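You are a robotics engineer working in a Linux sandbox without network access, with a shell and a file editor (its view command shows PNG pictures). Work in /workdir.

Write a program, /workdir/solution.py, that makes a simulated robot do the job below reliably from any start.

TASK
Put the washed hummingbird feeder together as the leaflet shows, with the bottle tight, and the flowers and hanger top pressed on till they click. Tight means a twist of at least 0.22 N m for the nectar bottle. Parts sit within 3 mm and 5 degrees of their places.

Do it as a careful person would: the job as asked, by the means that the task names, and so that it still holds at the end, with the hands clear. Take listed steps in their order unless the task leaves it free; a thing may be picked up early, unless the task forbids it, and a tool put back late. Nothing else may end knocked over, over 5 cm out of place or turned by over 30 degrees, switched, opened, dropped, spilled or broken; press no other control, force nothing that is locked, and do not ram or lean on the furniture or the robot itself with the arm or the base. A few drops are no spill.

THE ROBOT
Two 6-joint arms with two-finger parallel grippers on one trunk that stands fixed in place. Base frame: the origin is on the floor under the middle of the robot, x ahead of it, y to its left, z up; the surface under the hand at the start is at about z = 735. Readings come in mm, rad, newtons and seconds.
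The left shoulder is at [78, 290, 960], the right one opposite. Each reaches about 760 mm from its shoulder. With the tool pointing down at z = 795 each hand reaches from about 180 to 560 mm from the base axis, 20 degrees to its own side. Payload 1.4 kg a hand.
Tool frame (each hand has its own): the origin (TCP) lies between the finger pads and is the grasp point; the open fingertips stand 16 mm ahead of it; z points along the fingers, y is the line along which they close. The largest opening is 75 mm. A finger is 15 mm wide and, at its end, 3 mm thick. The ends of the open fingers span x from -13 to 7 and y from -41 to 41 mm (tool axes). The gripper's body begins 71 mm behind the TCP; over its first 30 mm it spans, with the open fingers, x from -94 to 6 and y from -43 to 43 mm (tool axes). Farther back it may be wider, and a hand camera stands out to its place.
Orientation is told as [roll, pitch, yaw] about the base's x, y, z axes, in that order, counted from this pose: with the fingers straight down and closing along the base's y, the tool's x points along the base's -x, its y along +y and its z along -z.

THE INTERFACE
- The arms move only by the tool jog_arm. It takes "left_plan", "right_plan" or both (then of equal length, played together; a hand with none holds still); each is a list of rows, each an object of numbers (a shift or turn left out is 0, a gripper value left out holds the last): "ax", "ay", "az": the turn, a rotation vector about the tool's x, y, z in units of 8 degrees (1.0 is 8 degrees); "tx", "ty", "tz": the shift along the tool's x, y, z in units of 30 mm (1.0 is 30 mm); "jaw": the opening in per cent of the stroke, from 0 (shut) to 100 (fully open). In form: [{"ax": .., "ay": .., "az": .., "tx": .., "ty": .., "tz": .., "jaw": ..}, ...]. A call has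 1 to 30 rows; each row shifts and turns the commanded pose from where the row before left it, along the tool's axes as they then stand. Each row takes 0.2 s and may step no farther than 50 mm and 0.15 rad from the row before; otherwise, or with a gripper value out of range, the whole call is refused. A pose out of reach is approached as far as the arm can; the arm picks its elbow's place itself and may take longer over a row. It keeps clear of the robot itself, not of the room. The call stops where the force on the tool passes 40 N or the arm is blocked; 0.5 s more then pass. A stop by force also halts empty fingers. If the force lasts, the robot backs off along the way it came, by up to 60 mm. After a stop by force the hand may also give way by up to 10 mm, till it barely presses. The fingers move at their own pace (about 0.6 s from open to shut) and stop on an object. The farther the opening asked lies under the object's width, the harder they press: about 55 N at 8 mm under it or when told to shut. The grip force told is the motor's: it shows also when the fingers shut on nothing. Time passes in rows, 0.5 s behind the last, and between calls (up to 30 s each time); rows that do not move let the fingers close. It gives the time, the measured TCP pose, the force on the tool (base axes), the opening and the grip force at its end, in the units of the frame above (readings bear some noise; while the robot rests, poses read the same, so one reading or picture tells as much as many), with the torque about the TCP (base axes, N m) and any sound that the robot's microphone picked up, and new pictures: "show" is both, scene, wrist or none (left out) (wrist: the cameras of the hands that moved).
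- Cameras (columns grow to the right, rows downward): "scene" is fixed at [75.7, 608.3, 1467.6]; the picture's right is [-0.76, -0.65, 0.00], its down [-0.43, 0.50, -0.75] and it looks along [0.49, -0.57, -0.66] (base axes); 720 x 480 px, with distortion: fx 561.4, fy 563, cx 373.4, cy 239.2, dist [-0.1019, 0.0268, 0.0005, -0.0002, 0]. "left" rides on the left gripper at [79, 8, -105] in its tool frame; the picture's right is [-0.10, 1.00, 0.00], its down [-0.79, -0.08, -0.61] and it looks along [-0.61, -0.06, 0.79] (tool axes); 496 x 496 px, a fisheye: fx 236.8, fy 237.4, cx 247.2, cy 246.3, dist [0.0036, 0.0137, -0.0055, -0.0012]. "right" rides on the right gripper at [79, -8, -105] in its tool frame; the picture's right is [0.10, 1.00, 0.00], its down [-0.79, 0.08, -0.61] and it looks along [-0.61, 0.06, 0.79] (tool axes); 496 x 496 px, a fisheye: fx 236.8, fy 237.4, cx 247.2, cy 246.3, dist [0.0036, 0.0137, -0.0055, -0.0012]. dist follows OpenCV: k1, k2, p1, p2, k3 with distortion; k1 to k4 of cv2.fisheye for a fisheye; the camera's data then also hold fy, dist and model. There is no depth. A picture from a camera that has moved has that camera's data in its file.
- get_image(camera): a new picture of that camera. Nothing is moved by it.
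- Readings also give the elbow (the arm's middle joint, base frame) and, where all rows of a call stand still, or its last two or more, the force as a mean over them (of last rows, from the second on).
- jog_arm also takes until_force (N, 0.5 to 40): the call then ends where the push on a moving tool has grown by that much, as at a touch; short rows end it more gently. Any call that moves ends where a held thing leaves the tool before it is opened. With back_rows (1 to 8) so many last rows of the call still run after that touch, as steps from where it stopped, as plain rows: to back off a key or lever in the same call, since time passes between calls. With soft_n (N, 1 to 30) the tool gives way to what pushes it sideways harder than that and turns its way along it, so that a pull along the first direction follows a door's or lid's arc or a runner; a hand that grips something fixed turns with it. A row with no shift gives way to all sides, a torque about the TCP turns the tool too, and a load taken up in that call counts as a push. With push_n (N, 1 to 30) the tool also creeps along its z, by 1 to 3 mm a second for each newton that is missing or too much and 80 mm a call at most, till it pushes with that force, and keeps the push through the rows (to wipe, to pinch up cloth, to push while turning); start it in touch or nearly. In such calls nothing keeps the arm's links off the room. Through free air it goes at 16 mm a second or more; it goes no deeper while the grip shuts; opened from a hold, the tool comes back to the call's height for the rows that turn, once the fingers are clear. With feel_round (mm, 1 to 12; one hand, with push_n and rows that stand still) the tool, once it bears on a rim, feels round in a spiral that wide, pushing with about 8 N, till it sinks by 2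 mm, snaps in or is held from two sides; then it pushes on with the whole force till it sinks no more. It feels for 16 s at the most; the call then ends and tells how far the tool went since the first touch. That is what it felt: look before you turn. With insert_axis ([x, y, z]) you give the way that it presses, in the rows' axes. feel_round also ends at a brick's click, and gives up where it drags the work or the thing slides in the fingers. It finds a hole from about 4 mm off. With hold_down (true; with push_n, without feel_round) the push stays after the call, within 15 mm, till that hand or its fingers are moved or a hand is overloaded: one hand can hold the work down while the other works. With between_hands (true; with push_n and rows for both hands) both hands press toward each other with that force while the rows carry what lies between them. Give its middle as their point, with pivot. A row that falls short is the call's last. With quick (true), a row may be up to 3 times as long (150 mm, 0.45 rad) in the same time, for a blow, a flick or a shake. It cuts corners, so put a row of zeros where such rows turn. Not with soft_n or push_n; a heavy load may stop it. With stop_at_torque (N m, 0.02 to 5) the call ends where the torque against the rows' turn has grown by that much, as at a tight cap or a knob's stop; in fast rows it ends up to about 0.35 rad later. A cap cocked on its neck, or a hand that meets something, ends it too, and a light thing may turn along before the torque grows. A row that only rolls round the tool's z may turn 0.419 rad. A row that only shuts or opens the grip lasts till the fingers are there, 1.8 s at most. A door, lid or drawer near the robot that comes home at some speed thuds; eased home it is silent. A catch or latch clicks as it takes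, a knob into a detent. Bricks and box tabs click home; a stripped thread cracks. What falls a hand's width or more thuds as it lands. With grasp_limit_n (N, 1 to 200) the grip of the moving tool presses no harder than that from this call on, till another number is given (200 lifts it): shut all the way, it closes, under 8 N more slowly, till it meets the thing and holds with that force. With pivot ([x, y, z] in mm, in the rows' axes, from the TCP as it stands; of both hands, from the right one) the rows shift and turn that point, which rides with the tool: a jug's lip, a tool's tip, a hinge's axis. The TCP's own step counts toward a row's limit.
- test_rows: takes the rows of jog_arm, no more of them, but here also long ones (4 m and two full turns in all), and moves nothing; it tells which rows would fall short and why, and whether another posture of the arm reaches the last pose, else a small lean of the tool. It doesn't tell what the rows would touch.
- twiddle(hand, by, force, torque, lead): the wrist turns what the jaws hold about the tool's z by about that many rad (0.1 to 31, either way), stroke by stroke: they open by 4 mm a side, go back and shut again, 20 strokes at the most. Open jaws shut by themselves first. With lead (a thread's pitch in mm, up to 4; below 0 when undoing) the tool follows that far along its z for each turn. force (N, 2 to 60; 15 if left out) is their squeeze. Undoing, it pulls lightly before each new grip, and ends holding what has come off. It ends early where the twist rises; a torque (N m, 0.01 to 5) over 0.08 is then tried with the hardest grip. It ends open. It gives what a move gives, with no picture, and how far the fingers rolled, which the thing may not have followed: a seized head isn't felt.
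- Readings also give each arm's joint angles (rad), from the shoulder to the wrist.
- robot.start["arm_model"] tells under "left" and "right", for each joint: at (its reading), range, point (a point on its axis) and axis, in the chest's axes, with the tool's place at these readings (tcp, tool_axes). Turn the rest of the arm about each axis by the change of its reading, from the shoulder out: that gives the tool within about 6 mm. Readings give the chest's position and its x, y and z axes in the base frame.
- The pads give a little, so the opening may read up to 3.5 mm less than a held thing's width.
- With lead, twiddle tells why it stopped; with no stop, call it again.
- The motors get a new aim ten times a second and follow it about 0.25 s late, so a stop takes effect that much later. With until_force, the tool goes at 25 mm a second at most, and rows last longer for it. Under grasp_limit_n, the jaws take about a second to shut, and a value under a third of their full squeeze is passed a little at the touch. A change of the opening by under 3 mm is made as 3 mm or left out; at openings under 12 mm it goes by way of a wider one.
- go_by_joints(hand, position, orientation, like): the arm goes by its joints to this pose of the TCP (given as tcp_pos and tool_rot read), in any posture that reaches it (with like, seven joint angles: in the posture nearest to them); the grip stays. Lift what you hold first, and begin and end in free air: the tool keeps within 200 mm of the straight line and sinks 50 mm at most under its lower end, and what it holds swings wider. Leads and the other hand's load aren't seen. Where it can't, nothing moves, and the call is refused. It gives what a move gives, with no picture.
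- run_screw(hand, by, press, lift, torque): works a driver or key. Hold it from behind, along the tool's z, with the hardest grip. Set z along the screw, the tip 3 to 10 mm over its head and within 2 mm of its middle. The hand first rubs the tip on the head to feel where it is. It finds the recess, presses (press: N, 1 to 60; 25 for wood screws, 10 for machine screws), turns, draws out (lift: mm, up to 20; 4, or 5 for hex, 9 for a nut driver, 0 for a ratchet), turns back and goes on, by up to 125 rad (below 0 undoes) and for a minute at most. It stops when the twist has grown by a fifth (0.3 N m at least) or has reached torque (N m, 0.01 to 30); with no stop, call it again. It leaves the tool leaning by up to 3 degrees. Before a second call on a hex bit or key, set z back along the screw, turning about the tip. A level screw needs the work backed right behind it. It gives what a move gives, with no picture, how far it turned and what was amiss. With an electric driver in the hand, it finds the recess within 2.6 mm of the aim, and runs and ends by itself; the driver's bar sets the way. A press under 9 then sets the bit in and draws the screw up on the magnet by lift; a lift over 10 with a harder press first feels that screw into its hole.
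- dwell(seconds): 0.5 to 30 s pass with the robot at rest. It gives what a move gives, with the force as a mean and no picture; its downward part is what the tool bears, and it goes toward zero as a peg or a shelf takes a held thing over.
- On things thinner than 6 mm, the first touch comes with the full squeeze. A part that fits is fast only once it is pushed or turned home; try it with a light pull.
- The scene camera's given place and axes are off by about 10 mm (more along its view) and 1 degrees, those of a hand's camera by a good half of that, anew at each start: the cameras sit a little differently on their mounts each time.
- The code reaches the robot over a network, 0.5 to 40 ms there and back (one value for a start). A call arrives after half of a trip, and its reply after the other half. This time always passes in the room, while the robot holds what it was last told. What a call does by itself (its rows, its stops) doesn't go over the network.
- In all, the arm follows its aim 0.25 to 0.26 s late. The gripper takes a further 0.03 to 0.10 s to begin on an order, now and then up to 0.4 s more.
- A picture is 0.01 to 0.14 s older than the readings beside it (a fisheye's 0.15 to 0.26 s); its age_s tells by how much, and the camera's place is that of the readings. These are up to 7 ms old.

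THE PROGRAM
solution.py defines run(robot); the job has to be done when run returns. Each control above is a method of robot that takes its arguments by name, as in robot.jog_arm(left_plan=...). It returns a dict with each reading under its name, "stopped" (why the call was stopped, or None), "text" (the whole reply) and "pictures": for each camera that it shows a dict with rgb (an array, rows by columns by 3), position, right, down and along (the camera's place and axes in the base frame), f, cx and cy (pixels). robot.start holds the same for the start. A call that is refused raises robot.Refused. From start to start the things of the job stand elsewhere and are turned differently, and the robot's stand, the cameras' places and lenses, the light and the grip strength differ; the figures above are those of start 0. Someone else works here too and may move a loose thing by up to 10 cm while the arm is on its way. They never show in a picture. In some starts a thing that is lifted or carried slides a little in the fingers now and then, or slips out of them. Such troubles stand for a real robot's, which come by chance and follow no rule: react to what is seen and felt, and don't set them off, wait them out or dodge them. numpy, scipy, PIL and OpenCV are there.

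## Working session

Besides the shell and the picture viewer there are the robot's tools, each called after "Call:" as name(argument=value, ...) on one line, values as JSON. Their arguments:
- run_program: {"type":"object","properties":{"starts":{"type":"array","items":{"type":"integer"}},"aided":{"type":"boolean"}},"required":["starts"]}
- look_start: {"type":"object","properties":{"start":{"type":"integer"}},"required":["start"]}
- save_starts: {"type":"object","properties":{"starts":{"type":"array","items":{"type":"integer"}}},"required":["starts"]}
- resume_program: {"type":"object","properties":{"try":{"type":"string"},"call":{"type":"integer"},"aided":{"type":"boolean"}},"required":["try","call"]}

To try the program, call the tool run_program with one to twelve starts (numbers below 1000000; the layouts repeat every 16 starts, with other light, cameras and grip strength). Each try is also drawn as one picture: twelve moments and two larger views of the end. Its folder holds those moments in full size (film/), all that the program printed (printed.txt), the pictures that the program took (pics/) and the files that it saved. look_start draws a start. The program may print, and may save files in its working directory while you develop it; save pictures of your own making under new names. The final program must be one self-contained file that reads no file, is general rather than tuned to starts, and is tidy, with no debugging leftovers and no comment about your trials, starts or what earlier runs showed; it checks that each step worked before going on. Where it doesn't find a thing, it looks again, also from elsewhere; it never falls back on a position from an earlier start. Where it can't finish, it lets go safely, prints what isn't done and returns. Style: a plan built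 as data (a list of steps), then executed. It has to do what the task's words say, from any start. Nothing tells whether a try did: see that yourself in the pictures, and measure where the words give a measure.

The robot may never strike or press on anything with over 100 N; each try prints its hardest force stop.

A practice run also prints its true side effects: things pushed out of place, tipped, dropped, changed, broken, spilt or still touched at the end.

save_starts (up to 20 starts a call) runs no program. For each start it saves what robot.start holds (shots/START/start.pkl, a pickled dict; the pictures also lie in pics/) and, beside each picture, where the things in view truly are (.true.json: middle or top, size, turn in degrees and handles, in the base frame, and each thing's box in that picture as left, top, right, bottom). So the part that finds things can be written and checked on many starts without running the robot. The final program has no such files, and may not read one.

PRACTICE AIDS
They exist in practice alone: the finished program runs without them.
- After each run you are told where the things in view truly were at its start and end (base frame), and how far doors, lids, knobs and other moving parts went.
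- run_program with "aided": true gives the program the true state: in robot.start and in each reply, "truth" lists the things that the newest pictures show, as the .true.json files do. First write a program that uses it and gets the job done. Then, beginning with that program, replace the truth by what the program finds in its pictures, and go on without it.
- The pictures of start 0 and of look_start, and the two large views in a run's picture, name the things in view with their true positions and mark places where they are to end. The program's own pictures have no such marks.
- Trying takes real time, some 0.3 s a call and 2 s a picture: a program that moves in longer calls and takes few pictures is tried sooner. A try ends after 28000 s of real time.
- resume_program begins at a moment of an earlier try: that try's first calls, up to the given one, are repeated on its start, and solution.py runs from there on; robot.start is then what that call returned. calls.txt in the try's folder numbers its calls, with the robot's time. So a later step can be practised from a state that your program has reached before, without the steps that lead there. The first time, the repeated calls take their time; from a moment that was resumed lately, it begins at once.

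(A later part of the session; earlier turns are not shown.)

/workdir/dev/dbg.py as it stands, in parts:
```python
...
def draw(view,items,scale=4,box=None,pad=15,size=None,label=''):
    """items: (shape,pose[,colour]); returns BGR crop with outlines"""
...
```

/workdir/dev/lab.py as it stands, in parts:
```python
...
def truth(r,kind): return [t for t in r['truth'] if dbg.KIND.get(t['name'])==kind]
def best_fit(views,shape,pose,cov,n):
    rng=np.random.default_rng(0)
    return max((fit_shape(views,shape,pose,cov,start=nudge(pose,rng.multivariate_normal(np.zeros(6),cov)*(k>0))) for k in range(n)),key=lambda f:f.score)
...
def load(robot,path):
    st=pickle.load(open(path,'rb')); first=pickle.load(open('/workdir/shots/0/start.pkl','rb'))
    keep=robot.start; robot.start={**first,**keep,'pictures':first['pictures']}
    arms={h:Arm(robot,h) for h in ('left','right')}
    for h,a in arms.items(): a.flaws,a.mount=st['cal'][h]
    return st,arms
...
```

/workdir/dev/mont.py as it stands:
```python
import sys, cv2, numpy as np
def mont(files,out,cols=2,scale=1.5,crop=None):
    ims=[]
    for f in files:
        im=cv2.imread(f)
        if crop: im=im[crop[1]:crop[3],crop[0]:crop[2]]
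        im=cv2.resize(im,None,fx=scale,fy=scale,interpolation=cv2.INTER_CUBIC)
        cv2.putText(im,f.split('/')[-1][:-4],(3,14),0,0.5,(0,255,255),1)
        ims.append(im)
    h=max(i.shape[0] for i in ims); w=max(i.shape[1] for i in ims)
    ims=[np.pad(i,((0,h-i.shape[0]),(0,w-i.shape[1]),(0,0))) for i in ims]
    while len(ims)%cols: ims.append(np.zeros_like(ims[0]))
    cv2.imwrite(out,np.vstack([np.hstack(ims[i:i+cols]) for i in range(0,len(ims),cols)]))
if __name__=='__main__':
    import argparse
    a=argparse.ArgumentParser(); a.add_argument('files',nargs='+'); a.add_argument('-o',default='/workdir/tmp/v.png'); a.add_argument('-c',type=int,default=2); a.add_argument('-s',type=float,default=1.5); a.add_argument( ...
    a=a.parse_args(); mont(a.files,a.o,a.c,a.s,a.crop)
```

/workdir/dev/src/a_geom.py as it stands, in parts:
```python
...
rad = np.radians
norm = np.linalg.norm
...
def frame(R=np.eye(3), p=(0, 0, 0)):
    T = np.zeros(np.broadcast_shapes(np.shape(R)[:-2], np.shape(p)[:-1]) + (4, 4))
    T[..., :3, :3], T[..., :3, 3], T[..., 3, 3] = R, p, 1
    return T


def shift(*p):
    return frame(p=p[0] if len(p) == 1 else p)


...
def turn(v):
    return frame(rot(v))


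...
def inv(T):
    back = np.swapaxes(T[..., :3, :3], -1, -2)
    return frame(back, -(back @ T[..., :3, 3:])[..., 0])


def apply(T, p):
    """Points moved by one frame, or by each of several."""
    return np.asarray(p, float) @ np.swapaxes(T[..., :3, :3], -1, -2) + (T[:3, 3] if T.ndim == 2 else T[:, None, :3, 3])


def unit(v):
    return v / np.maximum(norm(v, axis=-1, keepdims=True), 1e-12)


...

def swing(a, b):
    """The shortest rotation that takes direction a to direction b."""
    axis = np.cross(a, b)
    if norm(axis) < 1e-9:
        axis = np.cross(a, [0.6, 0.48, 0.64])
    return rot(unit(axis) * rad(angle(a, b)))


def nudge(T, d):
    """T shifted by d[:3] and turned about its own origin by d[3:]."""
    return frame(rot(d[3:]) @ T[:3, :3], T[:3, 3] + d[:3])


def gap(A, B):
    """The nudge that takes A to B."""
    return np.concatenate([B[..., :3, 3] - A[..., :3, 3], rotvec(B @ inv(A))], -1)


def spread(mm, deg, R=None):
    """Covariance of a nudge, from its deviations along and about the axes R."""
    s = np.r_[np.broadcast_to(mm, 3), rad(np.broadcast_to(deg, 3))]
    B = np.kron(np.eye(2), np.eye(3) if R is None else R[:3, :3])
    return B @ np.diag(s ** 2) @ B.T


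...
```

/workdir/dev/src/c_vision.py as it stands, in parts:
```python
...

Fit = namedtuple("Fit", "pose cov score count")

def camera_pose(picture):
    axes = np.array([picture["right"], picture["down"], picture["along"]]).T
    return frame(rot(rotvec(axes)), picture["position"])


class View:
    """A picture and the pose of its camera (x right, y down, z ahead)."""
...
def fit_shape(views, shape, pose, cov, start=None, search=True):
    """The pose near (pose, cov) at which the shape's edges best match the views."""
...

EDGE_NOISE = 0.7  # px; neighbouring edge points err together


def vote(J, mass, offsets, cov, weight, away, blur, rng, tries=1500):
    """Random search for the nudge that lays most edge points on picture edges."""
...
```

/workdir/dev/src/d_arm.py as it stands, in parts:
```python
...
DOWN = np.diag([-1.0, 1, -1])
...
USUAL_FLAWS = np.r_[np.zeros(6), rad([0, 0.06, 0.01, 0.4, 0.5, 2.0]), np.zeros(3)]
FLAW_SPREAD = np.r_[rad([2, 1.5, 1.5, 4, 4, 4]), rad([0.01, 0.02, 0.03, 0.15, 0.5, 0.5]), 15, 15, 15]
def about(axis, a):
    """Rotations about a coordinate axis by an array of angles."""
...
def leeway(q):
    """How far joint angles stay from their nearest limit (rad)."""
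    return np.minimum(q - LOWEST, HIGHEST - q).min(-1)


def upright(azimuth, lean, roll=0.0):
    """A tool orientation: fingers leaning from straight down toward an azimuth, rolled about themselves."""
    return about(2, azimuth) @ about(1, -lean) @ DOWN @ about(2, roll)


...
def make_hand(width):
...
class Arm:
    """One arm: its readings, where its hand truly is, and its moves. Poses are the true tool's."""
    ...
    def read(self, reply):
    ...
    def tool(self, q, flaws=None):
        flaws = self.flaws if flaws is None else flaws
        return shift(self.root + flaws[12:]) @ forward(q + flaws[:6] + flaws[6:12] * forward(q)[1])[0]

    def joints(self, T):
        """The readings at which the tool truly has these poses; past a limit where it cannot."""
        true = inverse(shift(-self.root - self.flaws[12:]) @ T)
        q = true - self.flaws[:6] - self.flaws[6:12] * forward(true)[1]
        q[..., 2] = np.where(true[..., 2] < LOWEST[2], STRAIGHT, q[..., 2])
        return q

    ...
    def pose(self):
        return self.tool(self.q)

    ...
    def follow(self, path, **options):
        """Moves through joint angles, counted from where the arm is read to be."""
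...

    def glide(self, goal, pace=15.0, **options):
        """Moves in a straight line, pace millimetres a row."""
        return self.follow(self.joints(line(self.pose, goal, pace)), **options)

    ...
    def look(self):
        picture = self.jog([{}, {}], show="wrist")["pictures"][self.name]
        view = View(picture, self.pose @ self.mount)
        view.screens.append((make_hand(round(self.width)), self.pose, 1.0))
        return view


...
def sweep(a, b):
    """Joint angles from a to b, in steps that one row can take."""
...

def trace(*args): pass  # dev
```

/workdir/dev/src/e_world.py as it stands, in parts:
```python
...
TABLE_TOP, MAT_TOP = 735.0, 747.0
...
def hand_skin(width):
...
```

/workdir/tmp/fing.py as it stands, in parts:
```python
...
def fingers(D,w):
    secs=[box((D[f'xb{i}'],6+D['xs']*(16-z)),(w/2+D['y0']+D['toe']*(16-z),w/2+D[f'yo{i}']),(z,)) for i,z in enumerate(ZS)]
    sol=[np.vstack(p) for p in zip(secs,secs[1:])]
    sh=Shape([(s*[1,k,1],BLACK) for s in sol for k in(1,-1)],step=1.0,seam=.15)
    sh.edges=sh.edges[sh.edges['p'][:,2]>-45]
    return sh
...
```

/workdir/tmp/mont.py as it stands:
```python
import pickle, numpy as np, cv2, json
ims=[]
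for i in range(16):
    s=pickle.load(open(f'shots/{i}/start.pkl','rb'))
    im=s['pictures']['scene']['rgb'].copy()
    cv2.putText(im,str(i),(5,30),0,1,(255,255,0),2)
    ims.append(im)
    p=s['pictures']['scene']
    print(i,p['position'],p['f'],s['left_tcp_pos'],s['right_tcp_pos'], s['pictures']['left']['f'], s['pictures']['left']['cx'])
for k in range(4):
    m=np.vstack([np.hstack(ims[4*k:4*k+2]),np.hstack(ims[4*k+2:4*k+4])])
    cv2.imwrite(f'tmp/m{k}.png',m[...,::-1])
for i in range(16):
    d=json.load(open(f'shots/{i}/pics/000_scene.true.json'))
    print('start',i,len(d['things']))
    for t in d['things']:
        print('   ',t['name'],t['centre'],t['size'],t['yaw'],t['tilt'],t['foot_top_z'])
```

View /workdir/start0/pics/000_scene.png

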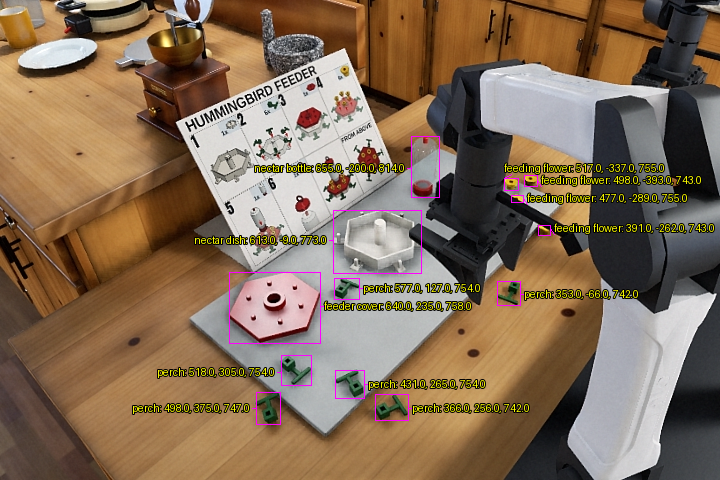

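View /workdir/tmp/leaf.png

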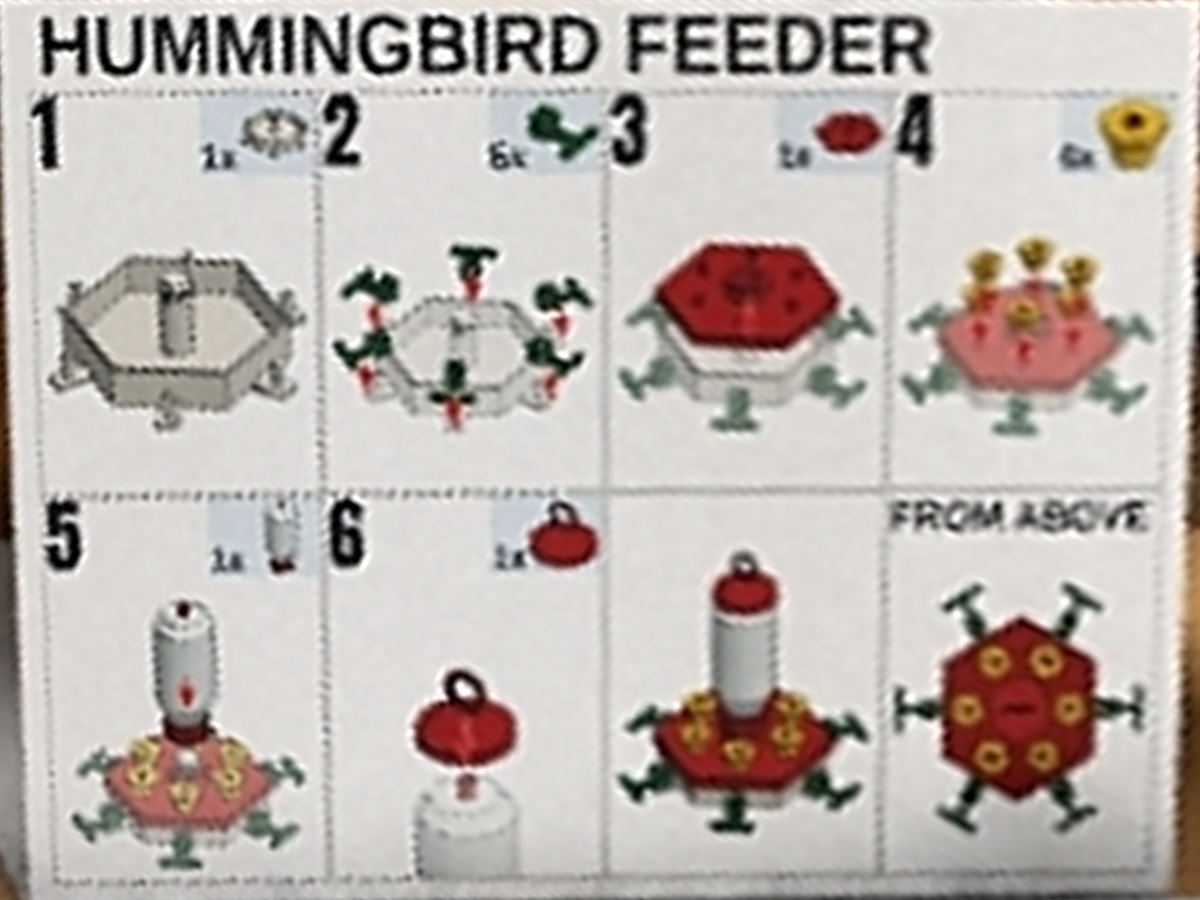

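```bash
cd /workdir && ls runs runs/022_start0 | head -80; cat solution.py; python dev/mont.py shots/3/pics/000_left.png shots/3/pics/000_right.png shots/7/pics/000_left.png shots/7/pics/000_right.png shots/12/pics/000_left.png shots/12/pics/000_right.png -c 3 -s 1
```

```text
runs:
002_start1
003_start0
004_start3
005_start7
006_start14
006_start9
007_start0
008_start0
009_start0
010_start0
011_start0
012_start0
013_start0
014_start0
015_start0
016_start0
017_start0
018_start0
019_start0
020_start0
021_start0
022_start0
023_start0
024_start0
025_start0
026_start0
027_start0
028_start0
029_start0

runs/022_start0:
calls.txt
film
film.png
pics
printed.txt
solution.py
state.pkl
v000.pkl
v000.png
v001.pkl
v001.png
v002.pkl
v002.png
v003.pkl
v003.png
v004.pkl
v004.png
v005.pkl
v005.png
v006.pkl
v006.png
v007.pkl
v007.png
v008.pkl
v008.png
v009.pkl
v009.png
import sys; sys.path.insert(0,'/workdir/dev')
from lab import *
def run(robot):
    st,arms=load(robot,'/workdir/runs/008_start0/state.pkl'); a=arms['right']; a.jaws(0)
    for name,R,p in (('cam75',upright(.55,rad(75)),(560,-100,850)),('cam60',upright(.55,rad(62)),(540,-110,830)),('back',upright(.6,rad(-50)),(290,-130,830)),('side',upright(.5,rad(72),np.pi/2),(540,-110,830))):
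        G=frame(R,p)
        if leeway(a.joints(G))<.05: print(name,'unreachable',a.joints(G)); continue
        goto(a,shift(0,0,60)@G); a.glide(G); a.settle(G,1.5,3)
        for k in range(40):
            P=a.pose; m=gap(P,G); a.follow(a.joints(np.array([nudge(P,np.r_[.5*m[:2],-3,.5*m[3:]])]*2)))
            if a.force[2]>3.5 or a.reply['stopped']: break
        P=a.pose; print(name,k,P[:3,3],P[2,:3],a.force,a.reply['right_moment'],'skin low',apply(P,hand_skin(0))[:,2].min(), hand_skin(0)[apply(P,hand_skin(0))[:,2].argmin()],'cam',(P@a.mount)[:3,3],a.mount[:3,3])
        a.jog([{}],show='both')
        a.glide(shift(0,0,110)@P)
```

View /workdir/tmp/v.png

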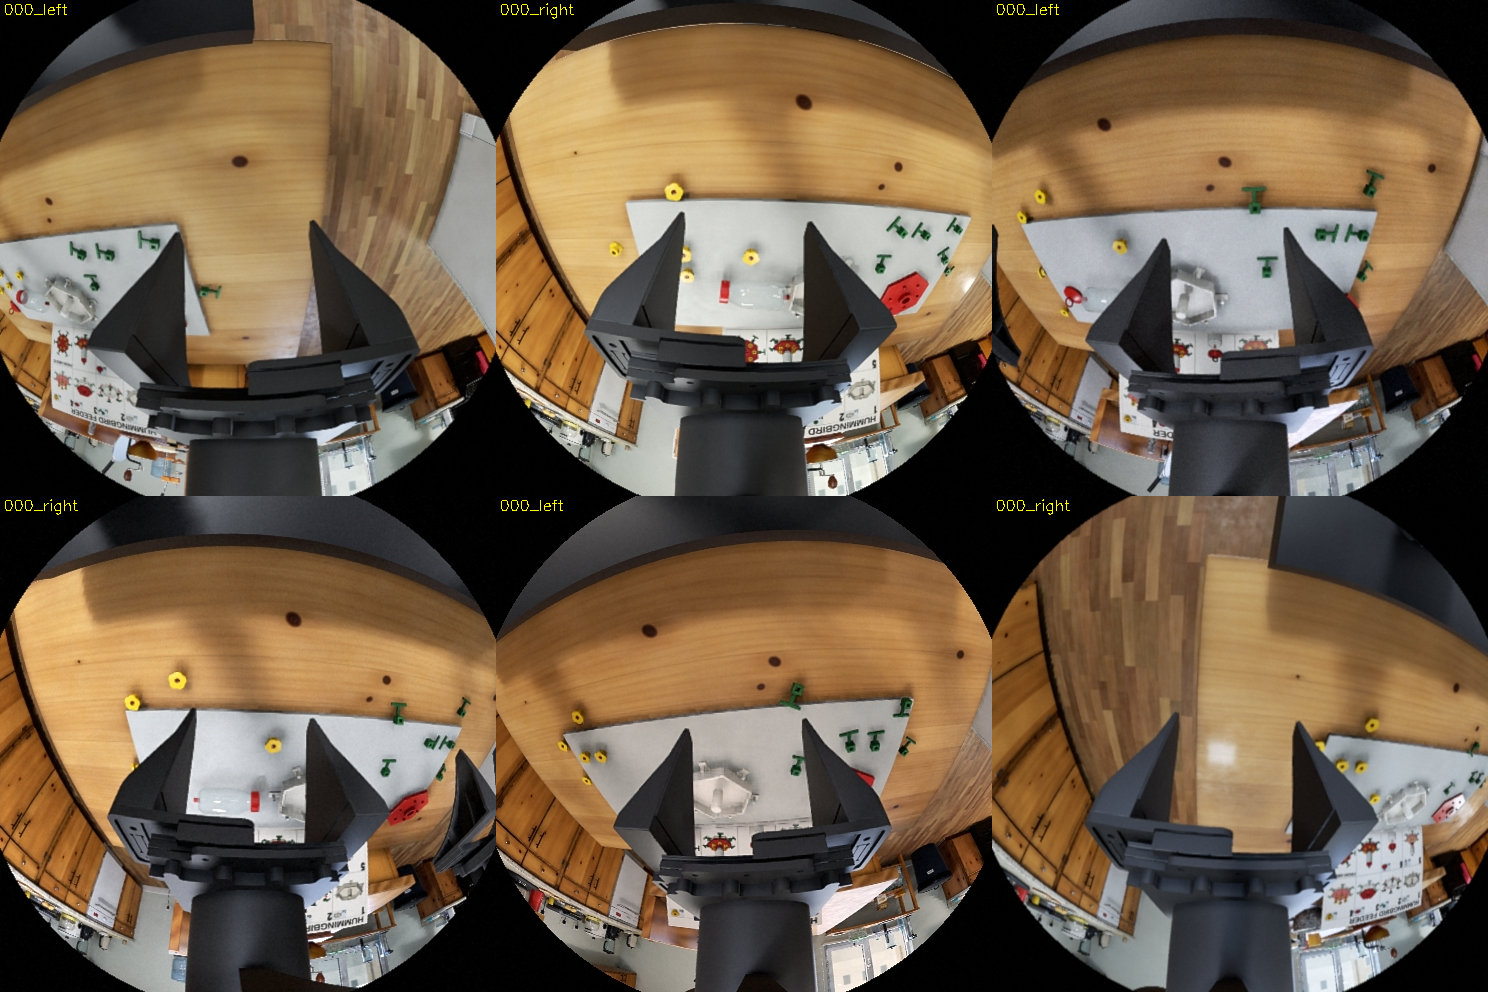

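```bash
cd /workdir && cat runs/022_start0/solution.py; echo ------; cat runs/024_start0/solution.py; echo -----; cat runs/016_start0/solution.py; echo ----; cat runs/027_start0/solution.py | head -50
```

```text
import sys; sys.path.insert(0,'/workdir/dev')
from lab import *
def run(robot):
    st,arms,w=restore(robot,'019_start0'); a=arms['right']; dish=w.of_kind('dish')[0]; cover=w.of_kind('cover')[0]
    a.held=None; cover.pose=frame(rot(Z*rad(-99)),(486,-23,766))
    for n in range(9):
        v=a.look(); tell(a.reply,'dish','bottle')
        observe(w,a,cover,spread(3,(1,1,8)),v,n=6); c0=cover.pose[:3,3]
        G=frame(upright(rad(85),rad(30)),c0+[0,0,132])
        def at(k): return shift(c0)@turn(Z*rad(k))@shift(-c0)@G
        a.glide(at(-52)); a.glide(G)
        a.settle(G,1.2,4); a.jaws(0); 
        a.follow([a.q+sag(a,-3*Z)]); z=a.pose[2,3]
        for k in range(1,6):
            T=at(-21*k); T[2,3]=a.pose[2,3]-.15
            a.glide(T); print(n,k,(a.pose)[:3,3]-c0,a.force,a.reply['right_moment'])
            if abs(a.reply['right_moment'][2])>.45: a.look(); tell(a.reply,'dish','bottle'); return
        a.follow([a.q+sag(a,3*Z)]); a.jaws(75)
    v=a.look(); tell(a.reply,'dish','bottle');observe(w,a,cover,spread(3,(1,1,8)),v,n=6); save(w,arms,st)
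------
import sys; sys.path.insert(0,'/workdir/dev')
from lab import *
def run(robot):
    st,arms,w=restore(robot,'023_start0'); a=arms['right']; dish=w.of_kind('dish')[0]; cover=w.of_kind('cover')[0]; b=w.of_kind('bottle')[0]
    a.follow([a.q+sag(a,8*Z)]); a.jaws(75); a.glide(backed(a.pose,45),8)
    cover.pose=frame(rot(Z*rad(164)),(477,-28,766)); dish.pose=cover.pose@shift(0,0,-19); b.pose=cover.pose@shift(0,0,22)
    w.parts=[p for p in w.parts if p.kind in('dish','cover','bottle','hanger')]
    h=w.of_kind('hanger')[0]
    goals=np.array([b.pose@shift(0,0,122)@turn(Z*rad(k)) for k in range(0,360,15)])
    c=choose(w,[a],h,goals,lambda n,T:0.03*np.degrees(np.arccos(-T[:,2,2]))); print(describe(c)); seat=inv(cover.pose)@c.goal
    take(w,c,h); a.glide(shift(0,0,30)@a.pose,8); in_hand(w,a); tell(a.reply,'hanger')
    def goal(): return cover.pose@seat@inv(a.inhand)
    travel(w,a,shift(0,0,35)@goal()); v=in_hand(w,a); observe(w,a,cover,spread(3,(.5,.5,2)),v); b.pose=cover.pose@shift(0,0,22); observe(w,a,b,spread(1,.5),v)
    a.settle(shift(0,0,18)@goal()); v=in_hand(w,a); observe(w,a,cover,spread(3,(.5,.5,2)),v); b.pose=cover.pose@shift(0,0,22); observe(w,a,b,spread(1,.5),v);tell(a.reply,'hanger','bottle')
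    a.settle(shift(0,0,16)@goal())
    creep(a,shift(0,0,-10)@goal(),40,pace=2,stall=14)
    v=in_hand(w,a); observe(w,a,cover,spread(2,(.5,.5,1)),v); print('rel',deg(gap(cover.pose@seat,h.pose))); tell(a.reply,'hanger','bottle')
    st['truth']=seat; save(w,arms,st)
    for k in range(11):
        a.follow([a.q+sag(a,-2*Z,h.pose[:3,3])]); print(k,deg(gap(goal(),a.pose)),a.force)
        if a.reply.get('heard'): break
    v=in_hand(w,a); observe(w,a,cover,spread(5,(.5,.5,1)),v); print('rel',deg(gap(cover.pose@seat,h.pose))); tell(a.reply,'hanger','bottle')
-----
import sys; sys.path.insert(0,'/workdir/dev')
from lab import *
def run(robot):
    st,arms,w=restore(robot,'015_start0'); a=arms['left']; dish=w.of_kind('dish')[0]; cover=a.held
    a.glide(shift(0,0,6)@a.pose); print(a.force)
    release(a,52); cover.pose=dish.pose@st['truth']; travel(w,a,HOME['left'])
    a=arms['right']; f=w.of_kind('flower')[0]
    seats=[cover.pose@turn(Z*rad(k))@shift(47.1,0,10) for k in range(0,360,60)]
    seat=min(seats,key=lambda s:s[1,3])
    goals=np.array([seat@turn(Z*rad(k)) for k in range(0,360,30)])
    c=choose(w,[a],f,goals,lambda n,T:0.05*np.degrees(np.arccos(-T[:,2,2]))); print(describe(c)); seat=inv(cover.pose)@c.goal
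    take(w,c,f); a.glide(shift(0,0,30)@a.pose,8); in_hand(w,a)
    def goal(): return cover.pose@seat@inv(a.inhand)
    travel(w,a,shift(0,0,30)@goal()); v=in_hand(w,a); observe(w,a,cover,spread(3,(.5,.5,2)),v)
    a.settle(shift(0,0,13)@goal()); v=in_hand(w,a); observe(w,a,cover,spread(3,(.5,.5,2)),v)
    a.settle(shift(0,0,12)@goal())
    creep(a,shift(0,0,-10)@goal(),40,pace=1.5,stall=8)
    v=in_hand(w,a); observe(w,a,cover,spread(2,(.5,.5,1)),v); print('rel',deg(gap(cover.pose@seat,f.pose)))
    st['truth']=seat; save(w,arms,st)
    for k in range(14):
        a.follow([a.q+sag(a,-2*Z,f.pose[:3,3])]); print(k,deg(gap(goal(),a.pose)),a.force,a.reply['text'][-100:] if 'sound' in a.reply['text'] or 'click' in a.reply['text'] else '')
    v=in_hand(w,a); observe(w,a,cover,spread(2,(.5,.5,1)),v); print('rel',deg(gap(cover.pose@seat,f.pose)))
----
import sys; sys.path.insert(0,'/workdir/dev')
from lab import *
def run(robot):
    st,arms,w=restore(robot,'024_start0'); a=arms['right']; dish=w.of_kind('dish')[0]; cover=w.of_kind('cover')[0]; b=w.of_kind('bottle')[0]
    h=a.held; seat=st['truth']
    P=a.pose
    r=a.jog([{}],push_n=20,feel_round=5,insert_axis=list(P[:3,:3].T@-Z)); print(r['text'][-400:],deg(gap(P,a.pose)))
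    a.look(); tell(a.reply,'hanger','bottle','dish')
```

```bash
mkdir -p /workdir/tmp && cd /workdir && cat > tmp/s1.py <<'E'
import sys; sys.path[:0]=['/workdir/dev']
from lab import *
import time,json
def scan(view,shape,poses):
    """scores by edge maps"""
for s in range(16):
    st=pickle.load(open(f'shots/{s}/start.pkl','rb')); p=st['pictures']['scene']; v=View(p,camera_pose(p))
    tr=[t for t in json.load(open(f'shots/{s}/pics/000_scene.true.json'))['things'] if t['name']=='nectar dish'][0]
    t0=time.time(); fits=[]
    for x in range(480,700,70):
        for y in range(-210,281,70):
            for yaw in (0,30):
                fits.append(fit_shape([v],SHAPES['dish'],shift(x,y,747)@turn(Z*rad(yaw)),spread((25,25,5),(.7,.7,10))))
    fits.sort(key=lambda f:-f.score)
    print(s,round(time.time()-t0,1),[(round(f.score,2),(f.pose[:2,3]-tr['centre'][:2]).round().tolist()) for f in fits[:4]],p['position'])
E
python tmp/s1.py
```

```text
0 2.7 [(0.53, [-14.0, -5.0]), (0.53, [-14.0, -5.0]), (0.53, [-14.0, -5.0]), (0.53, [-14.0, -5.0])] [  75.7  608.3 1467.6]
1 2.8 [(0.38, [-1.0, 6.0]), (0.38, [-0.0, 6.0]), (0.38, [0.0, 8.0]), (0.37, [0.0, 7.0])] [ 181.8 -805.7 1398.2]
2 2.7 [(0.53, [-1.0, -21.0]), (0.53, [-1.0, -20.0]), (0.53, [-0.0, -19.0]), (0.53, [-0.0, -19.0])] [ 113.2 -911.5 1683.9]
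3 2.8 [(0.32, [-29.0, -24.0]), (0.2, [-141.0, 206.0]), (0.18, [74.0, -103.0]), (0.18, [93.0, 190.0])] [ -46.4 -916.8 1682. ]
4 2.7 [(0.53, [6.0, -13.0]), (0.53, [6.0, -12.0]), (0.53, [6.0, -12.0]), (0.52, [6.0, -12.0])] [ 285.7  770.1 1594.7]
5 2.8 [(0.46, [8.0, -1.0]), (0.46, [8.0, -1.0]), (0.46, [9.0, -2.0]), (0.19, [29.0, 262.0])] [  21.8 1007.3 1554.8]
6 3.0 [(0.42, [7.0, 3.0]), (0.42, [7.0, 3.0]), (0.42, [8.0, 4.0]), (0.37, [8.0, 4.0])] [ 318.7 -720.6 1440.8]
7 2.9 [(0.5, [6.0, -21.0]), (0.49, [6.0, -21.0]), (0.49, [6.0, -21.0]), (0.49, [6.0, -22.0])] [ 245.8  691.2 1573.2]
8 2.8 [(0.5, [3.0, 18.0]), (0.5, [4.0, 18.0]), (0.5, [4.0, 17.0]), (0.5, [4.0, 17.0])] [ -19.4  944.  1625.8]
9 2.9 [(0.31, [-0.0, -3.0]), (0.3, [0.0, -3.0]), (0.17, [-56.0, 159.0]), (0.16, [-82.0, 141.0])] [ 142.1 -684.9 1479.3]
10 2.7 [(0.44, [-2.0, -12.0]), (0.44, [-2.0, -11.0]), (0.44, [-3.0, -10.0]), (0.18, [27.0, -350.0])] [  36.1  855.1 1498.3]
11 2.8 [(0.45, [0.0, -4.0]), (0.45, [0.0, -5.0]), (0.45, [1.0, -5.0]), (0.45, [1.0, -5.0])] [ 109.4  629.8 1385.9]
12 2.8 [(0.45, [-17.0, -7.0]), (0.45, [-16.0, -8.0]), (0.45, [-17.0, -7.0]), (0.45, [-17.0, -7.0])] [ -16.4  914.2 1743.4]
13 2.8 [(0.55, [-0.0, 21.0]), (0.55, [-1.0, 22.0]), (0.4, [-2.0, 24.0]), (0.23, [-3.0, 25.0])] [  54.3  909.9 1787.1]
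14 2.8 [(0.28, [20.0, -2.0]), (0.28, [20.0, -3.0]), (0.17, [-3.0, -95.0]), (0.17, [120.0, -94.0])] [  64.5 -535.7 1976.4]
15 2.9 [(0.19, [41.0, 234.0]), (0.19, [42.0, 236.0]), (0.19, [41.0, 235.0]), (0.18, [36.0, 224.0])] [ -35.1 -581.1 1906.9]
```

```bash
cd /workdir
cat > dev/src/h_start.py <<'E'
from f_plan import *  # dev
# ---------------------------------------------------------------------------
# Getting to know the arms: each looks at the dish from many postures
# ---------------------------------------------------------------------------

SAFE_HEIGHT = 915.0  # well above a standing bottle


def home(arm):
    return frame(DOWN, (260, 420 * arm.side, 970))


def find_mount(arm, picture):
    """Corrects the camera's place on the hand by where it sees the open fingers."""
    lever = np.eye(6)
    lever[:3, 3:] = np.cross(np.eye(3), arm.mount[:3, 3])
    fit = best_fit([View(picture, arm.mount)], make_hand(round(arm.width)), np.eye(4), lever @ spread(5, 0.5) @ lever.T, 8)
    if fit.score > 0.5:
        arm.mount = inv(fit.pose) @ arm.mount
    log("mount", arm.name, fit.score, gap(np.eye(4), fit.pose))  # dev


def search_dish(view, doubt):
    """The dish's pose, sought all over the middle of the table; doubt is the camera's error in degrees."""
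    starts = [shift(x, y, MAT_TOP) @ turn(Z * rad(yaw)) for x in range(410, 720, 70) for y in range(-280, 281, 70) for yaw in (0, 30)]
    fit = max((fit_shape([view], SHAPES["dish"], T, spread((25, 25, 6 * doubt), (doubt, doubt, 10))) for T in starts), key=lambda f: f.score)
    log("search", fit.score, fit.count, fit.pose[:3, 3])  # dev
    if fit.score > 0.3 and fit.count > 100:
        return frame(about(2, heading(fit.pose)), (*fit.pose[:2, 3], MAT_TOP))


def find_dish(robot, arms):
    picture = robot.get_image(camera="scene")["pictures"]["scene"]
    dish = search_dish(View(picture, camera_pose(picture)), 0.8)
    for y, arm in itertools.product((150, 0), arms):
        if dish is None:
            arm.swing_to(frame(upright(rad(-25 * arm.side), rad(35)), (430, y * arm.side, 970)))
            dish = search_dish(arm.look(), 3)
            arm.swing_to(home(arm))
    return dish


def calibration_postures(arm, dish, count=9):
    """Joint angles from which the camera sees the dish, as unlike as can be, the middle one first."""
    T = np.concatenate([viewpoints(arm, dish[:3, 3], distance) for distance in (280, 340)])
    hand, eye = apply(T, hand_skin(75)[::5]), (T @ arm.mount)[:, :3, 3]
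    q = arm.joints(T)
    q = q[(leeway(q) > 0.2) & (hand[..., 2].min(1) > SAFE_HEIGHT) & (hand[..., 0].max(1) < 690)
          & ((hand[..., 1] * arm.side).min(1) > -220) & (unit(eye - dish[:3, 3])[:, 2] > 0.6)]
    chosen = [q[np.argmin(norm(q - np.median(q, 0), axis=1))]]
    while len(chosen) < count:
        chosen.append(q[np.argmax(norm((q[:, None] - chosen) * [2, 1.5, 1.5, 1.5, 1.5, 0.7], axis=2).min(1))])
    order = [chosen.pop(0)]
    while chosen:
        order.append(chosen.pop(np.argmin(norm(chosen - order[-1], axis=1))))
    return order


def solve_flaws(arm, mount, sightings, dish):
    """Sets the arm's flaws so that all (joint angles, dish from the camera) agree; gives the worst misfit."""
    q, seen = map(np.array, zip(*sightings))

    def unpack(x):
        return USUAL_FLAWS + x[:15] * FLAW_SPREAD, nudge(np.eye(4), x[15:] * np.repeat([0.7, rad(0.3)], 3)) @ mount

    def misfit(x):
        flaws, camera = unpack(x)
        return np.r_[(gap(dish, arm.tool(q, flaws) @ camera @ seen) / np.repeat([1, rad(0.3)], 3)).ravel(), x]

    result = least_squares(misfit, np.zeros(21), loss="soft_l1")
    arm.flaws, arm.mount = unpack(result.x)
    log("flaws", arm.name, len(q), result.fun[:-21].reshape(-1, 6).std(0), np.degrees(arm.flaws[:6]), arm.flaws[12:])  # dev
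    return abs(result.fun[:-21]).max()


def calibrate(arm, dish):
    """Whether the arm saw the dish often enough, and always in the same place."""
    postures, sightings, mount, worst = calibration_postures(arm, dish), [], arm.mount, 0
    for q in postures:
        if apply(arm.tool(sweep(arm.q, q)), hand_skin(75))[..., 2].min() < SAFE_HEIGHT - 10:
            arm.follow(sweep(arm.q, postures[0]))
        arm.follow(sweep(arm.q, q))
        view = arm.look()
        doubt = (spread(20, 4), 30) if len(sightings) < 3 else (spread(7, 2), 8)
        fit = best_fit([view], SHAPES["dish"], dish, *doubt)
        log("  sighting", fit.score, fit.count, gap(dish, fit.pose))  # dev
        if fit.score > 0.35:
            sightings.append((arm.q, inv(view.pose) @ fit.pose))
            worst = solve_flaws(arm, mount, sightings, dish)
    arm.follow(sweep(arm.q, postures[0]))
    arm.swing_to(home(arm))
    return len(sightings) >= 6 and worst < 7
E
python - <<'E'
import re
p='/workdir/dev/src/a_geom.py'; s=open(p).read()
s=s.replace('''def swing(a, b):''','''def heading(T):
    return np.arctan2(T[1, 0] - T[0, 1], T[0, 0] + T[1, 1])


def swing(a, b):''')
s+='''

def log(*a): pass  # dev
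'''
open(p,'w').write(s)
p='/workdir/dev/src/c_vision.py'; s=open(p).read()
s=s.replace('''EDGE_NOISE = 0.7  # px; neighbouring edge points err together


''','''def best_fit(views, shape, pose, cov, tries):
    """The best of several fits, begun at the pose and at random places round it."""
    steps = np.random.default_rng(0).multivariate_normal(np.zeros(6), cov, tries, method="eigh")
    steps[0] = 0
    return max((fit_shape(views, shape, pose, cov, nudge(pose, step)) for step in steps), key=lambda fit: fit.score)


''').replace('''Fit = namedtuple''','''EDGE_NOISE = 0.7  # px; neighbouring edge points err together

Fit = namedtuple''')
open(p,'w').write(s)
p='/workdir/dev/src/d_arm.py'; s=open(p).read()
s=s.replace('''    def glide(self''','''    def swing_to(self, goal):
        """Moves by the joints, through free air."""
        return self.follow(sweep(self.q, self.joints(goal)))

    def glide(self''')
open(p,'w').write(s)
p='/workdir/dev/src/f_plan.py'; s=open(p).read()
s+='''

def viewpoints(arm, target, distance):
    """Tool poses from which the camera has the target in the part of its picture that the fingers leave free."""
    grid = np.meshgrid(rad(np.arange(-90, 91, 15)), rad(np.arange(0, 70, 10)), rad(np.arange(-180, 180, 20)))
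    R = upright(*(angles.ravel() for angles in grid))
    return frame(R, target - R @ apply(arm.mount, distance * unit(np.array([0, -0.45, 1]))))
'''
open(p,'w').write(s)
p='/workdir/dev/src/a_geom.py'; s=open(p).read()
s=s.replace('''def log(*a): pass  # dev
''','''from devlog import log, trace, sketch, keep  # dev
''')
open(p,'w').write(s)
p='/workdir/dev/src/d_arm.py'; s=open(p).read()
s=s.replace('''

def trace(*args): pass  # dev
''','')
open(p,'w').write(s)
E
cat > dev/devlog.py <<'E'
"""Logging for development only."""
import numpy as np, pickle, os, time
np.set_printoptions(linewidth=250,suppress=True,precision=1)
S=dict(calls=0,pics=0,t=0,verbose=False,truth={},file=None,sk=0,quiet=False)
def fmt(a):
    if isinstance(a,(float,np.floating)): return f'{a:.2f}'
    if isinstance(a,np.ndarray):
        if a.shape==(6,) : return str(np.r_[a[:3],np.degrees(a[3:])].round(1)) if abs(a[3:]).max()<3.2 and S.get('gap',True) else str(a.round(2))
        return str(a.round(1))
    return str(a)
def log(*a):
    line=f"[{S['calls']}] "+' '.join(map(fmt,a))
    if S['file'] is None:
        if not S['quiet']: print(line)
    else: S['file'].write(line+'\n'); S['file'].flush()
def extra(r): return {k:v for k,v in r.items() if not k.startswith(('left_','right_','chest','left joints','right joints')) and k not in('text','t','stopped','pictures','truth','arm_model','stops so far')}
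def trace(arm,rows,options,r):
    h=arm.name
    if S['verbose'] or r['stopped'] or extra(r):
        log(f"    t={r['t']} {h} n={len(rows)} {options} p={arm.pose[:3,3].round(1)} F={r[h+'_ft_force']} M={r[h+'_moment']} w={r[h+'_width']} stop={r['stopped']} {extra(r)}")
def keep(name,thing):
    if S['file'] is not None: pickle.dump(thing,open(name+'.pkl','wb'))
def sketch(view,items,label=''):
    if S['file'] is None: return
    import dbg, cv2
    im=dbg.draw(view,items,size=(500,500),label=f"{S['calls']} "+label,pad=40); cv2.imwrite(f"v{S['calls']:04d}_{S['sk']%10}.jpg",im); S['sk']+=1
class Spy:
    """Counts calls and notes the truth."""
    def __init__(self,robot,first=0):
        self.__dict__.update(robot=robot,start=robot.start,Refused=robot.Refused); S['file']=open('log.txt','w'); S['calls']=first
    def __getattr__(self,name):
        f=getattr(self.robot,name)
        def call(**k):
            r=f(**k); S['calls']+=1; S['t']=r.get('t')
            if r.get('pictures') and 'truth' in r: S['truth']=r['truth']
            return r
        return call
E
cat > solution.py <<'E'
import sys; sys.path[:0]=['/workdir/dev/src','/workdir/dev']
from h_start import *
import devlog
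def run(robot):
    robot=devlog.Spy(robot)
    arms=[Arm(robot,h) for h in ('left','right')]
    for a in arms: find_mount(a,robot.start['pictures'][a.name]); a.swing_to(home(a))
    dish=find_dish(robot,arms)
    ok=[calibrate(a,dish) for a in arms]; print(ok)
    data=[]
    for a in arms:
        for x,y,az,lean in ((330,400,10,15),(520,400,10,35),(510,110,-20,35),(330,110,-25,15)):
            T=frame(upright(rad(az*a.side),rad(lean)),(x,y*a.side,935))
            a.swing_to(T); v=a.look(); data.append(dict(arm=a.name,picture=a.reply['pictures'][a.name],pose=v.pose,hand=a.pose,truth=a.reply.get('truth')))
        a.swing_to(home(a))
    keep('survey',dict(views=data,dish=dish,cal={a.name:(a.flaws,a.mount) for a in arms}))
E
python -c "
import sys; sys.path[:0]=['/workdir/dev/src','/workdir/dev']
from h_start import *"
```

```text
(no output)
```

Call:
run_program(starts=[0,3], aided=true)

```text
start 0: the program ran to its end; ended at 132 s after 64 calls; force stops 0; side effects: none; picture: runs/030_start0/film.png
truly, at the start (base frame, mm): nectar dish middle [613.0, -9.0, 773.0], turned 98.0 degrees; feeder cover middle [640.0, 235.0, 758.0], turned -90.0 degrees; perch middle [518.0, 305.0, 754.0], turned 180.0 degrees; perch middle [366.0, 256.0, 742.0], turned -111.0 degrees; perch middle [577.0, 127.0, 754.0], turned -78.0 degrees; perch middle [431.0, 265.0, 754.0], turned -18.0 degrees; perch middle [498.0, 375.0, 747.0], turned -30.0 degrees; perch middle [353.0, -66.0, 742.0], turned 100.0 degrees; feeding flower middle [515.0, -201.0, 755.0], turned -163.0 degrees; feeding flower middle [477.0, -289.0, 755.0], turned 21.0 degrees; feeding flower middle [498.0, -393.0, 743.0], turned 173.0 degrees; feeding flower middle [601.0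, -395.0, 743.0], turned 34.0 degrees; feeding flower middle [391.0, -262.0, 743.0], turned -143.0 degrees; feeding flower middle [517.0, -337.0, 755.0], turned -179.0 degrees; nectar bottle middle [655.0, -200.0, 814.0], turned -90.0 degrees; hanger top middle [602.0, -273.0, 769.0], turned -9.0 degrees
truly, at the end (base frame, mm): nectar dish middle [613.0, -9.0, 773.0], turned 98.0 degrees; feeder cover middle [640.0, 235.0, 758.0], turned -90.0 degrees; perch middle [518.0, 305.0, 754.0], turned 180.0 degrees; perch middle [366.0, 256.0, 742.0], turned -111.0 degrees; perch middle [577.0, 127.0, 754.0], turned -78.0 degrees; perch middle [431.0, 265.0, 754.0], turned -18.0 degrees; perch middle [498.0, 375.0, 747.0], turned -30.0 degrees; perch middle [353.0, -66.0, 742.0], turned 100.0 degrees; feeding flower middle [515.0, -201.0, 755.0], turned -163.0 degrees; feeding flower middle [477.0, -289.0, 755.0], turned 21.0 degrees; feeding flower middle [498.0, -393.0, 743.0], turned 173.0 degrees; feeding flower middle [601.0, -395.0, 743.0], turned 34.0 degrees; feeding flower middle [391.0, -262.0, 743.0], turned -143.0 degrees; feeding flower middle [517.0, -337.0, 755.0], turned -179.0 degrees; nectar bottle middle [655.0, -200.0, 814.0], turned -90.0 degrees; hanger top middle [602.0, -273.0, 769.0], turned -9.0 degrees
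[np.True_, np.True_]

start 3: the program ran to its end; ended at 137 s after 66 calls; force stops 0; side effects: none; picture: runs/030_start3/film.png
truly, at the start (base frame, mm): nectar dish middle [600.0, -60.0, 773.0], turned -90.0 degrees; feeder cover middle [640.0, 185.0, 758.0], turned -90.0 degrees; perch middle [514.0, 255.0, 754.0], turned -141.0 degrees; perch middle [573.0, 328.0, 742.0], turned 71.0 degrees; perch middle [529.0, 63.0, 754.0], turned 179.0 degrees; perch middle [432.0, 242.0, 754.0], turned -107.0 degrees; perch middle [451.0, 139.0, 754.0], turned -107.0 degrees; perch middle [444.0, 69.0, 754.0], turned -120.0 degrees; feeding flower middle [505.0, -210.0, 755.0], turned -53.0 degrees; feeding flower middle [500.0, -326.0, 755.0], turned 136.0 degrees; feeding flower middle [388.0, -330.0, 743.0], turned -174.0 degrees; feeding flower middle [551.0, -327.0, 755.0], turned -9.0 degrees; feeding flower middle [505.0, -471.0, 743.0], turned 78.0 degrees; feeding flower middle [575.0, -417.0, 755.0], turned -85.0 degrees; nectar bottle middle [585.0, -198.0, 774.0], turned -97.0 degrees; hanger top middle [672.0, -443.0, 763.0], turned 167.0 degrees
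truly, at the end (base frame, mm): nectar dish middle [600.0, -60.0, 773.0], turned -90.0 degrees; feeder cover middle [640.0, 185.0, 758.0], turned -90.0 degrees; perch middle [514.0, 255.0, 754.0], turned -141.0 degrees; perch middle [573.0, 328.0, 742.0], turned 71.0 degrees; perch middle [529.0, 63.0, 754.0], turned 179.0 degrees; perch middle [432.0, 242.0, 754.0], turned -107.0 degrees; perch middle [451.0, 139.0, 754.0], turned -107.0 degrees; perch middle [444.0, 69.0, 754.0], turned -120.0 degrees; feeding flower middle [500.0, -326.0, 755.0], turned 136.0 degrees; feeding flower middle [388.0, -330.0, 743.0], turned -174.0 degrees; feeding flower middle [551.0, -327.0, 755.0], turned -9.0 degrees; feeding flower middle [505.0, -471.0, 743.0], turned 78.0 degrees; feeding flower middle [575.0, -417.0, 755.0], turned -85.0 degrees; nectar bottle middle [585.0, -198.0, 774.0], turned -97.0 degrees; hanger top middle [672.0, -443.0, 763.0], turned 167.0 degrees
[np.True_, np.True_]
```

```bash
cd /workdir && cat runs/030_start3/log.txt; ls runs/030_start3 runs/030_start3/pics | head -30; du -sh runs/030_start3; df -h /workdir | tail -1; python - <<'E'
import sys; sys.path[:0]=['/workdir/dev/src','/workdir/dev']
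import pickle,dbg
d=pickle.load(open('/workdir/runs/030_start3/survey.pkl','rb'))
dbg.grid([v['picture']['rgb'][...,::-1] for v in d['views']],4)
E
```

```text
[0] mount left 0.95 [  2.6  -1.9 -10.2   0.3  -0.3   0.1]
[1] mount right 0.99 [ 2.8  1.6 -1.1  0.6  0.5 -0.3]
[3] search 0.18 400 [ 550.5 -107.7  745.6]
[5] search 0.40 400 [597.8 -64.9 737.8]
[8]   sighting 0.53 400 [ 2.4  3.1 -6.8  0.9 -0.1 -0.2]
[8] flaws left 1 [0. 0. 0. 0. 0. 0.] [  0.   -0.3  -0.1   0.1  33.2 -26.7] [-1.8  1.4  2.7]
[10]   sighting 0.53 400 [ 1.2 -0.1  0.6 -0.5 -0.4 -0. ]
[10] flaws left 2 [ 0.2  0.   0.1 31.3 14.7  6.8] [ -0.8  -0.4  -0.2  23.5  -2.6 -68.1] [3.  5.1 2.1]
[12]   sighting 0.56 400 [-2.  -3.3  1.6 -0.3 -0.  -0.2]
[12] flaws left 3 [ 0.7  0.9  0.6  5.7 12.1 12.4] [ -1.   -0.6   0.   11.2 -18.6 -84. ] [4.4 6.6 0.7]
[14]   sighting 0.55 400 [ 0.3 -0.4  0.5  0.1 -0.3  0.2]
[14] flaws left 4 [ 0.7  0.8  0.4 10.6 23.1 15.9] [ -1.   -0.7   0.1  14.7 -18.4 -86.9] [5.6 6.9 0.7]
[16]   sighting 0.63 400 [ 1.   1.2  0.  -0.1 -0.1  0.2]
[16] flaws left 5 [ 0.7  0.8  0.5 15.1 17.8 18.4] [ -1.   -0.3   0.    2.3 -19.7 -82.9] [4.5 7.1 3. ]
[19]   sighting 0.62 400 [ 1.2  1.4 -0.8 -0.  -0.7  0.1]
[19] flaws left 6 [ 0.7  0.8  0.5 21.7 34.4 12.7] [ -1.1  -0.3   0.2  -1.7 -13.6 -87.5] [5.7 7.1 4.5]
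[21]   sighting 0.59 400 [-1.  -1.4  0.2 -0.1 -0.1 -0.1]
[21] flaws left 7 [ 0.7  0.9  0.5 20.5 30.6 12.5] [ -1.2  -0.3   0.    6.2 -16.4 -93.2] [6.2 8.  4.3]
[23]   sighting 0.56 400 [0.5 1.8 0.  0.2 0.4 0. ]
[23] flaws left 8 [ 0.6  0.8  0.5 19.6 38.9 11.8] [  -1.3   -0.1    0.2  -14.8  -20.2 -100.1] [6.  9.4 5.8]
[25]   sighting 0.56 400 [ 0.2 -0.3 -1.3 -0.1 -0.7  0. ]
[25] flaws left 9 [ 0.6  0.8  0.6 22.4 49.3 10.8] [  -1.4   -0.1    0.2   -8.9  -19.1 -104.8] [6.8 9.8 5.8]
[29]   sighting 0.54 400 [ 8.2 12.5 -0.9 -0.5 -2.4  5.4]
[29] flaws right 1 [0. 0. 0. 0. 0. 0.] [-0.8 -0.1  0.1  1.8  0.3  4.7] [1.6 0.2 4.7]
[31]   sighting 0.56 400 [ 1.  -0.1  2.4 -0.  -0.2 -0.1]
[31] flaws right 2 [ 0.1  0.1  0.7  9.8  8.3 18.9] [-1.4  0.   0.3  1.4 -0.1  4.1] [-0.7  2.9  5.4]
[33]   sighting 0.53 400 [ 0.9 -2.1  1.  -0.1  0.1 -0.3]
[33] flaws right 3 [ 0.3  1.   0.6 16.4 14.2 36.6] [-1.3 -0.4  0.6  1.5 -0.1  4.1] [0.6 3.1 2.9]
[36]   sighting 0.64 400 [-1.4 -1.9 -3.1 -0.3  0.1  0.2]
[36] flaws right 4 [ 0.4  0.8  0.6 20.2 23.6 35.5] [-1.7 -0.6  0.4  1.8 -0.3  3.8] [0.5 6.1 1.7]
[38]   sighting 0.63 400 [-0.9  2.3 -1.1 -0.  -0.3  0.3]
[38] flaws right 5 [ 0.3  1.1  0.6 25.3 34.7 35.2] [-1.8 -0.5  0.6  1.6 -0.4  3.9] [0.7 5.8 3.5]
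[40]   sighting 0.62 400 [ 0.6 -0.5  0.3  0.2  0.3 -0.1]
[40] flaws right 6 [ 0.4  1.   0.6 26.6 36.4 33. ] [-1.7 -0.3  0.4  1.6 -0.4  3.8] [0.2 5.7 3.8]
[42]   sighting 0.52 400 [ 1.1 -1.4 -0.8  0.2  0.3 -0. ]
[42] flaws right 7 [ 0.5  1.   0.6 25.1 39.6 31.1] [-1.8 -0.6  0.4  1.8 -0.4  3.7] [0.3 7.2 1.7]
[44]   sighting 0.56 400 [-0.1  1.5  0.4  0.6  0.1 -0. ]
[44] flaws right 8 [ 0.4  1.   0.6 34.2 40.3 29.2] [-1.8 -0.6  0.5  1.8 -0.3  3.7] [0.2 7.3 1.9]
[46]   sighting 0.64 400 [ 0.3  0.1  2.3  0.4 -0.2 -0.1]
[46] flaws right 9 [ 0.4  1.   0.7 33.9 50.  26.4] [-2.1 -0.8  0.6  1.9 -0.4  3.4] [0.3 9.9 0.8]
runs/030_start3:
calls.txt
film
film.png
log.txt
pics
printed.txt
solution.py
survey.pkl

runs/030_start3/pics:
000_left.json
000_left.png
000_right.json
000_right.png
000_scene.json
000_scene.png
003_scene.json
003_scene.png
006_left.json
006_left.png
010_left.json
010_left.png
013_left.json
013_left.png
016_left.json
016_left.png
018_left.json
018_left.png
021_left.json
22M	runs/030_start3
/dev/vda        252G  2.1G   80G   3% /
```

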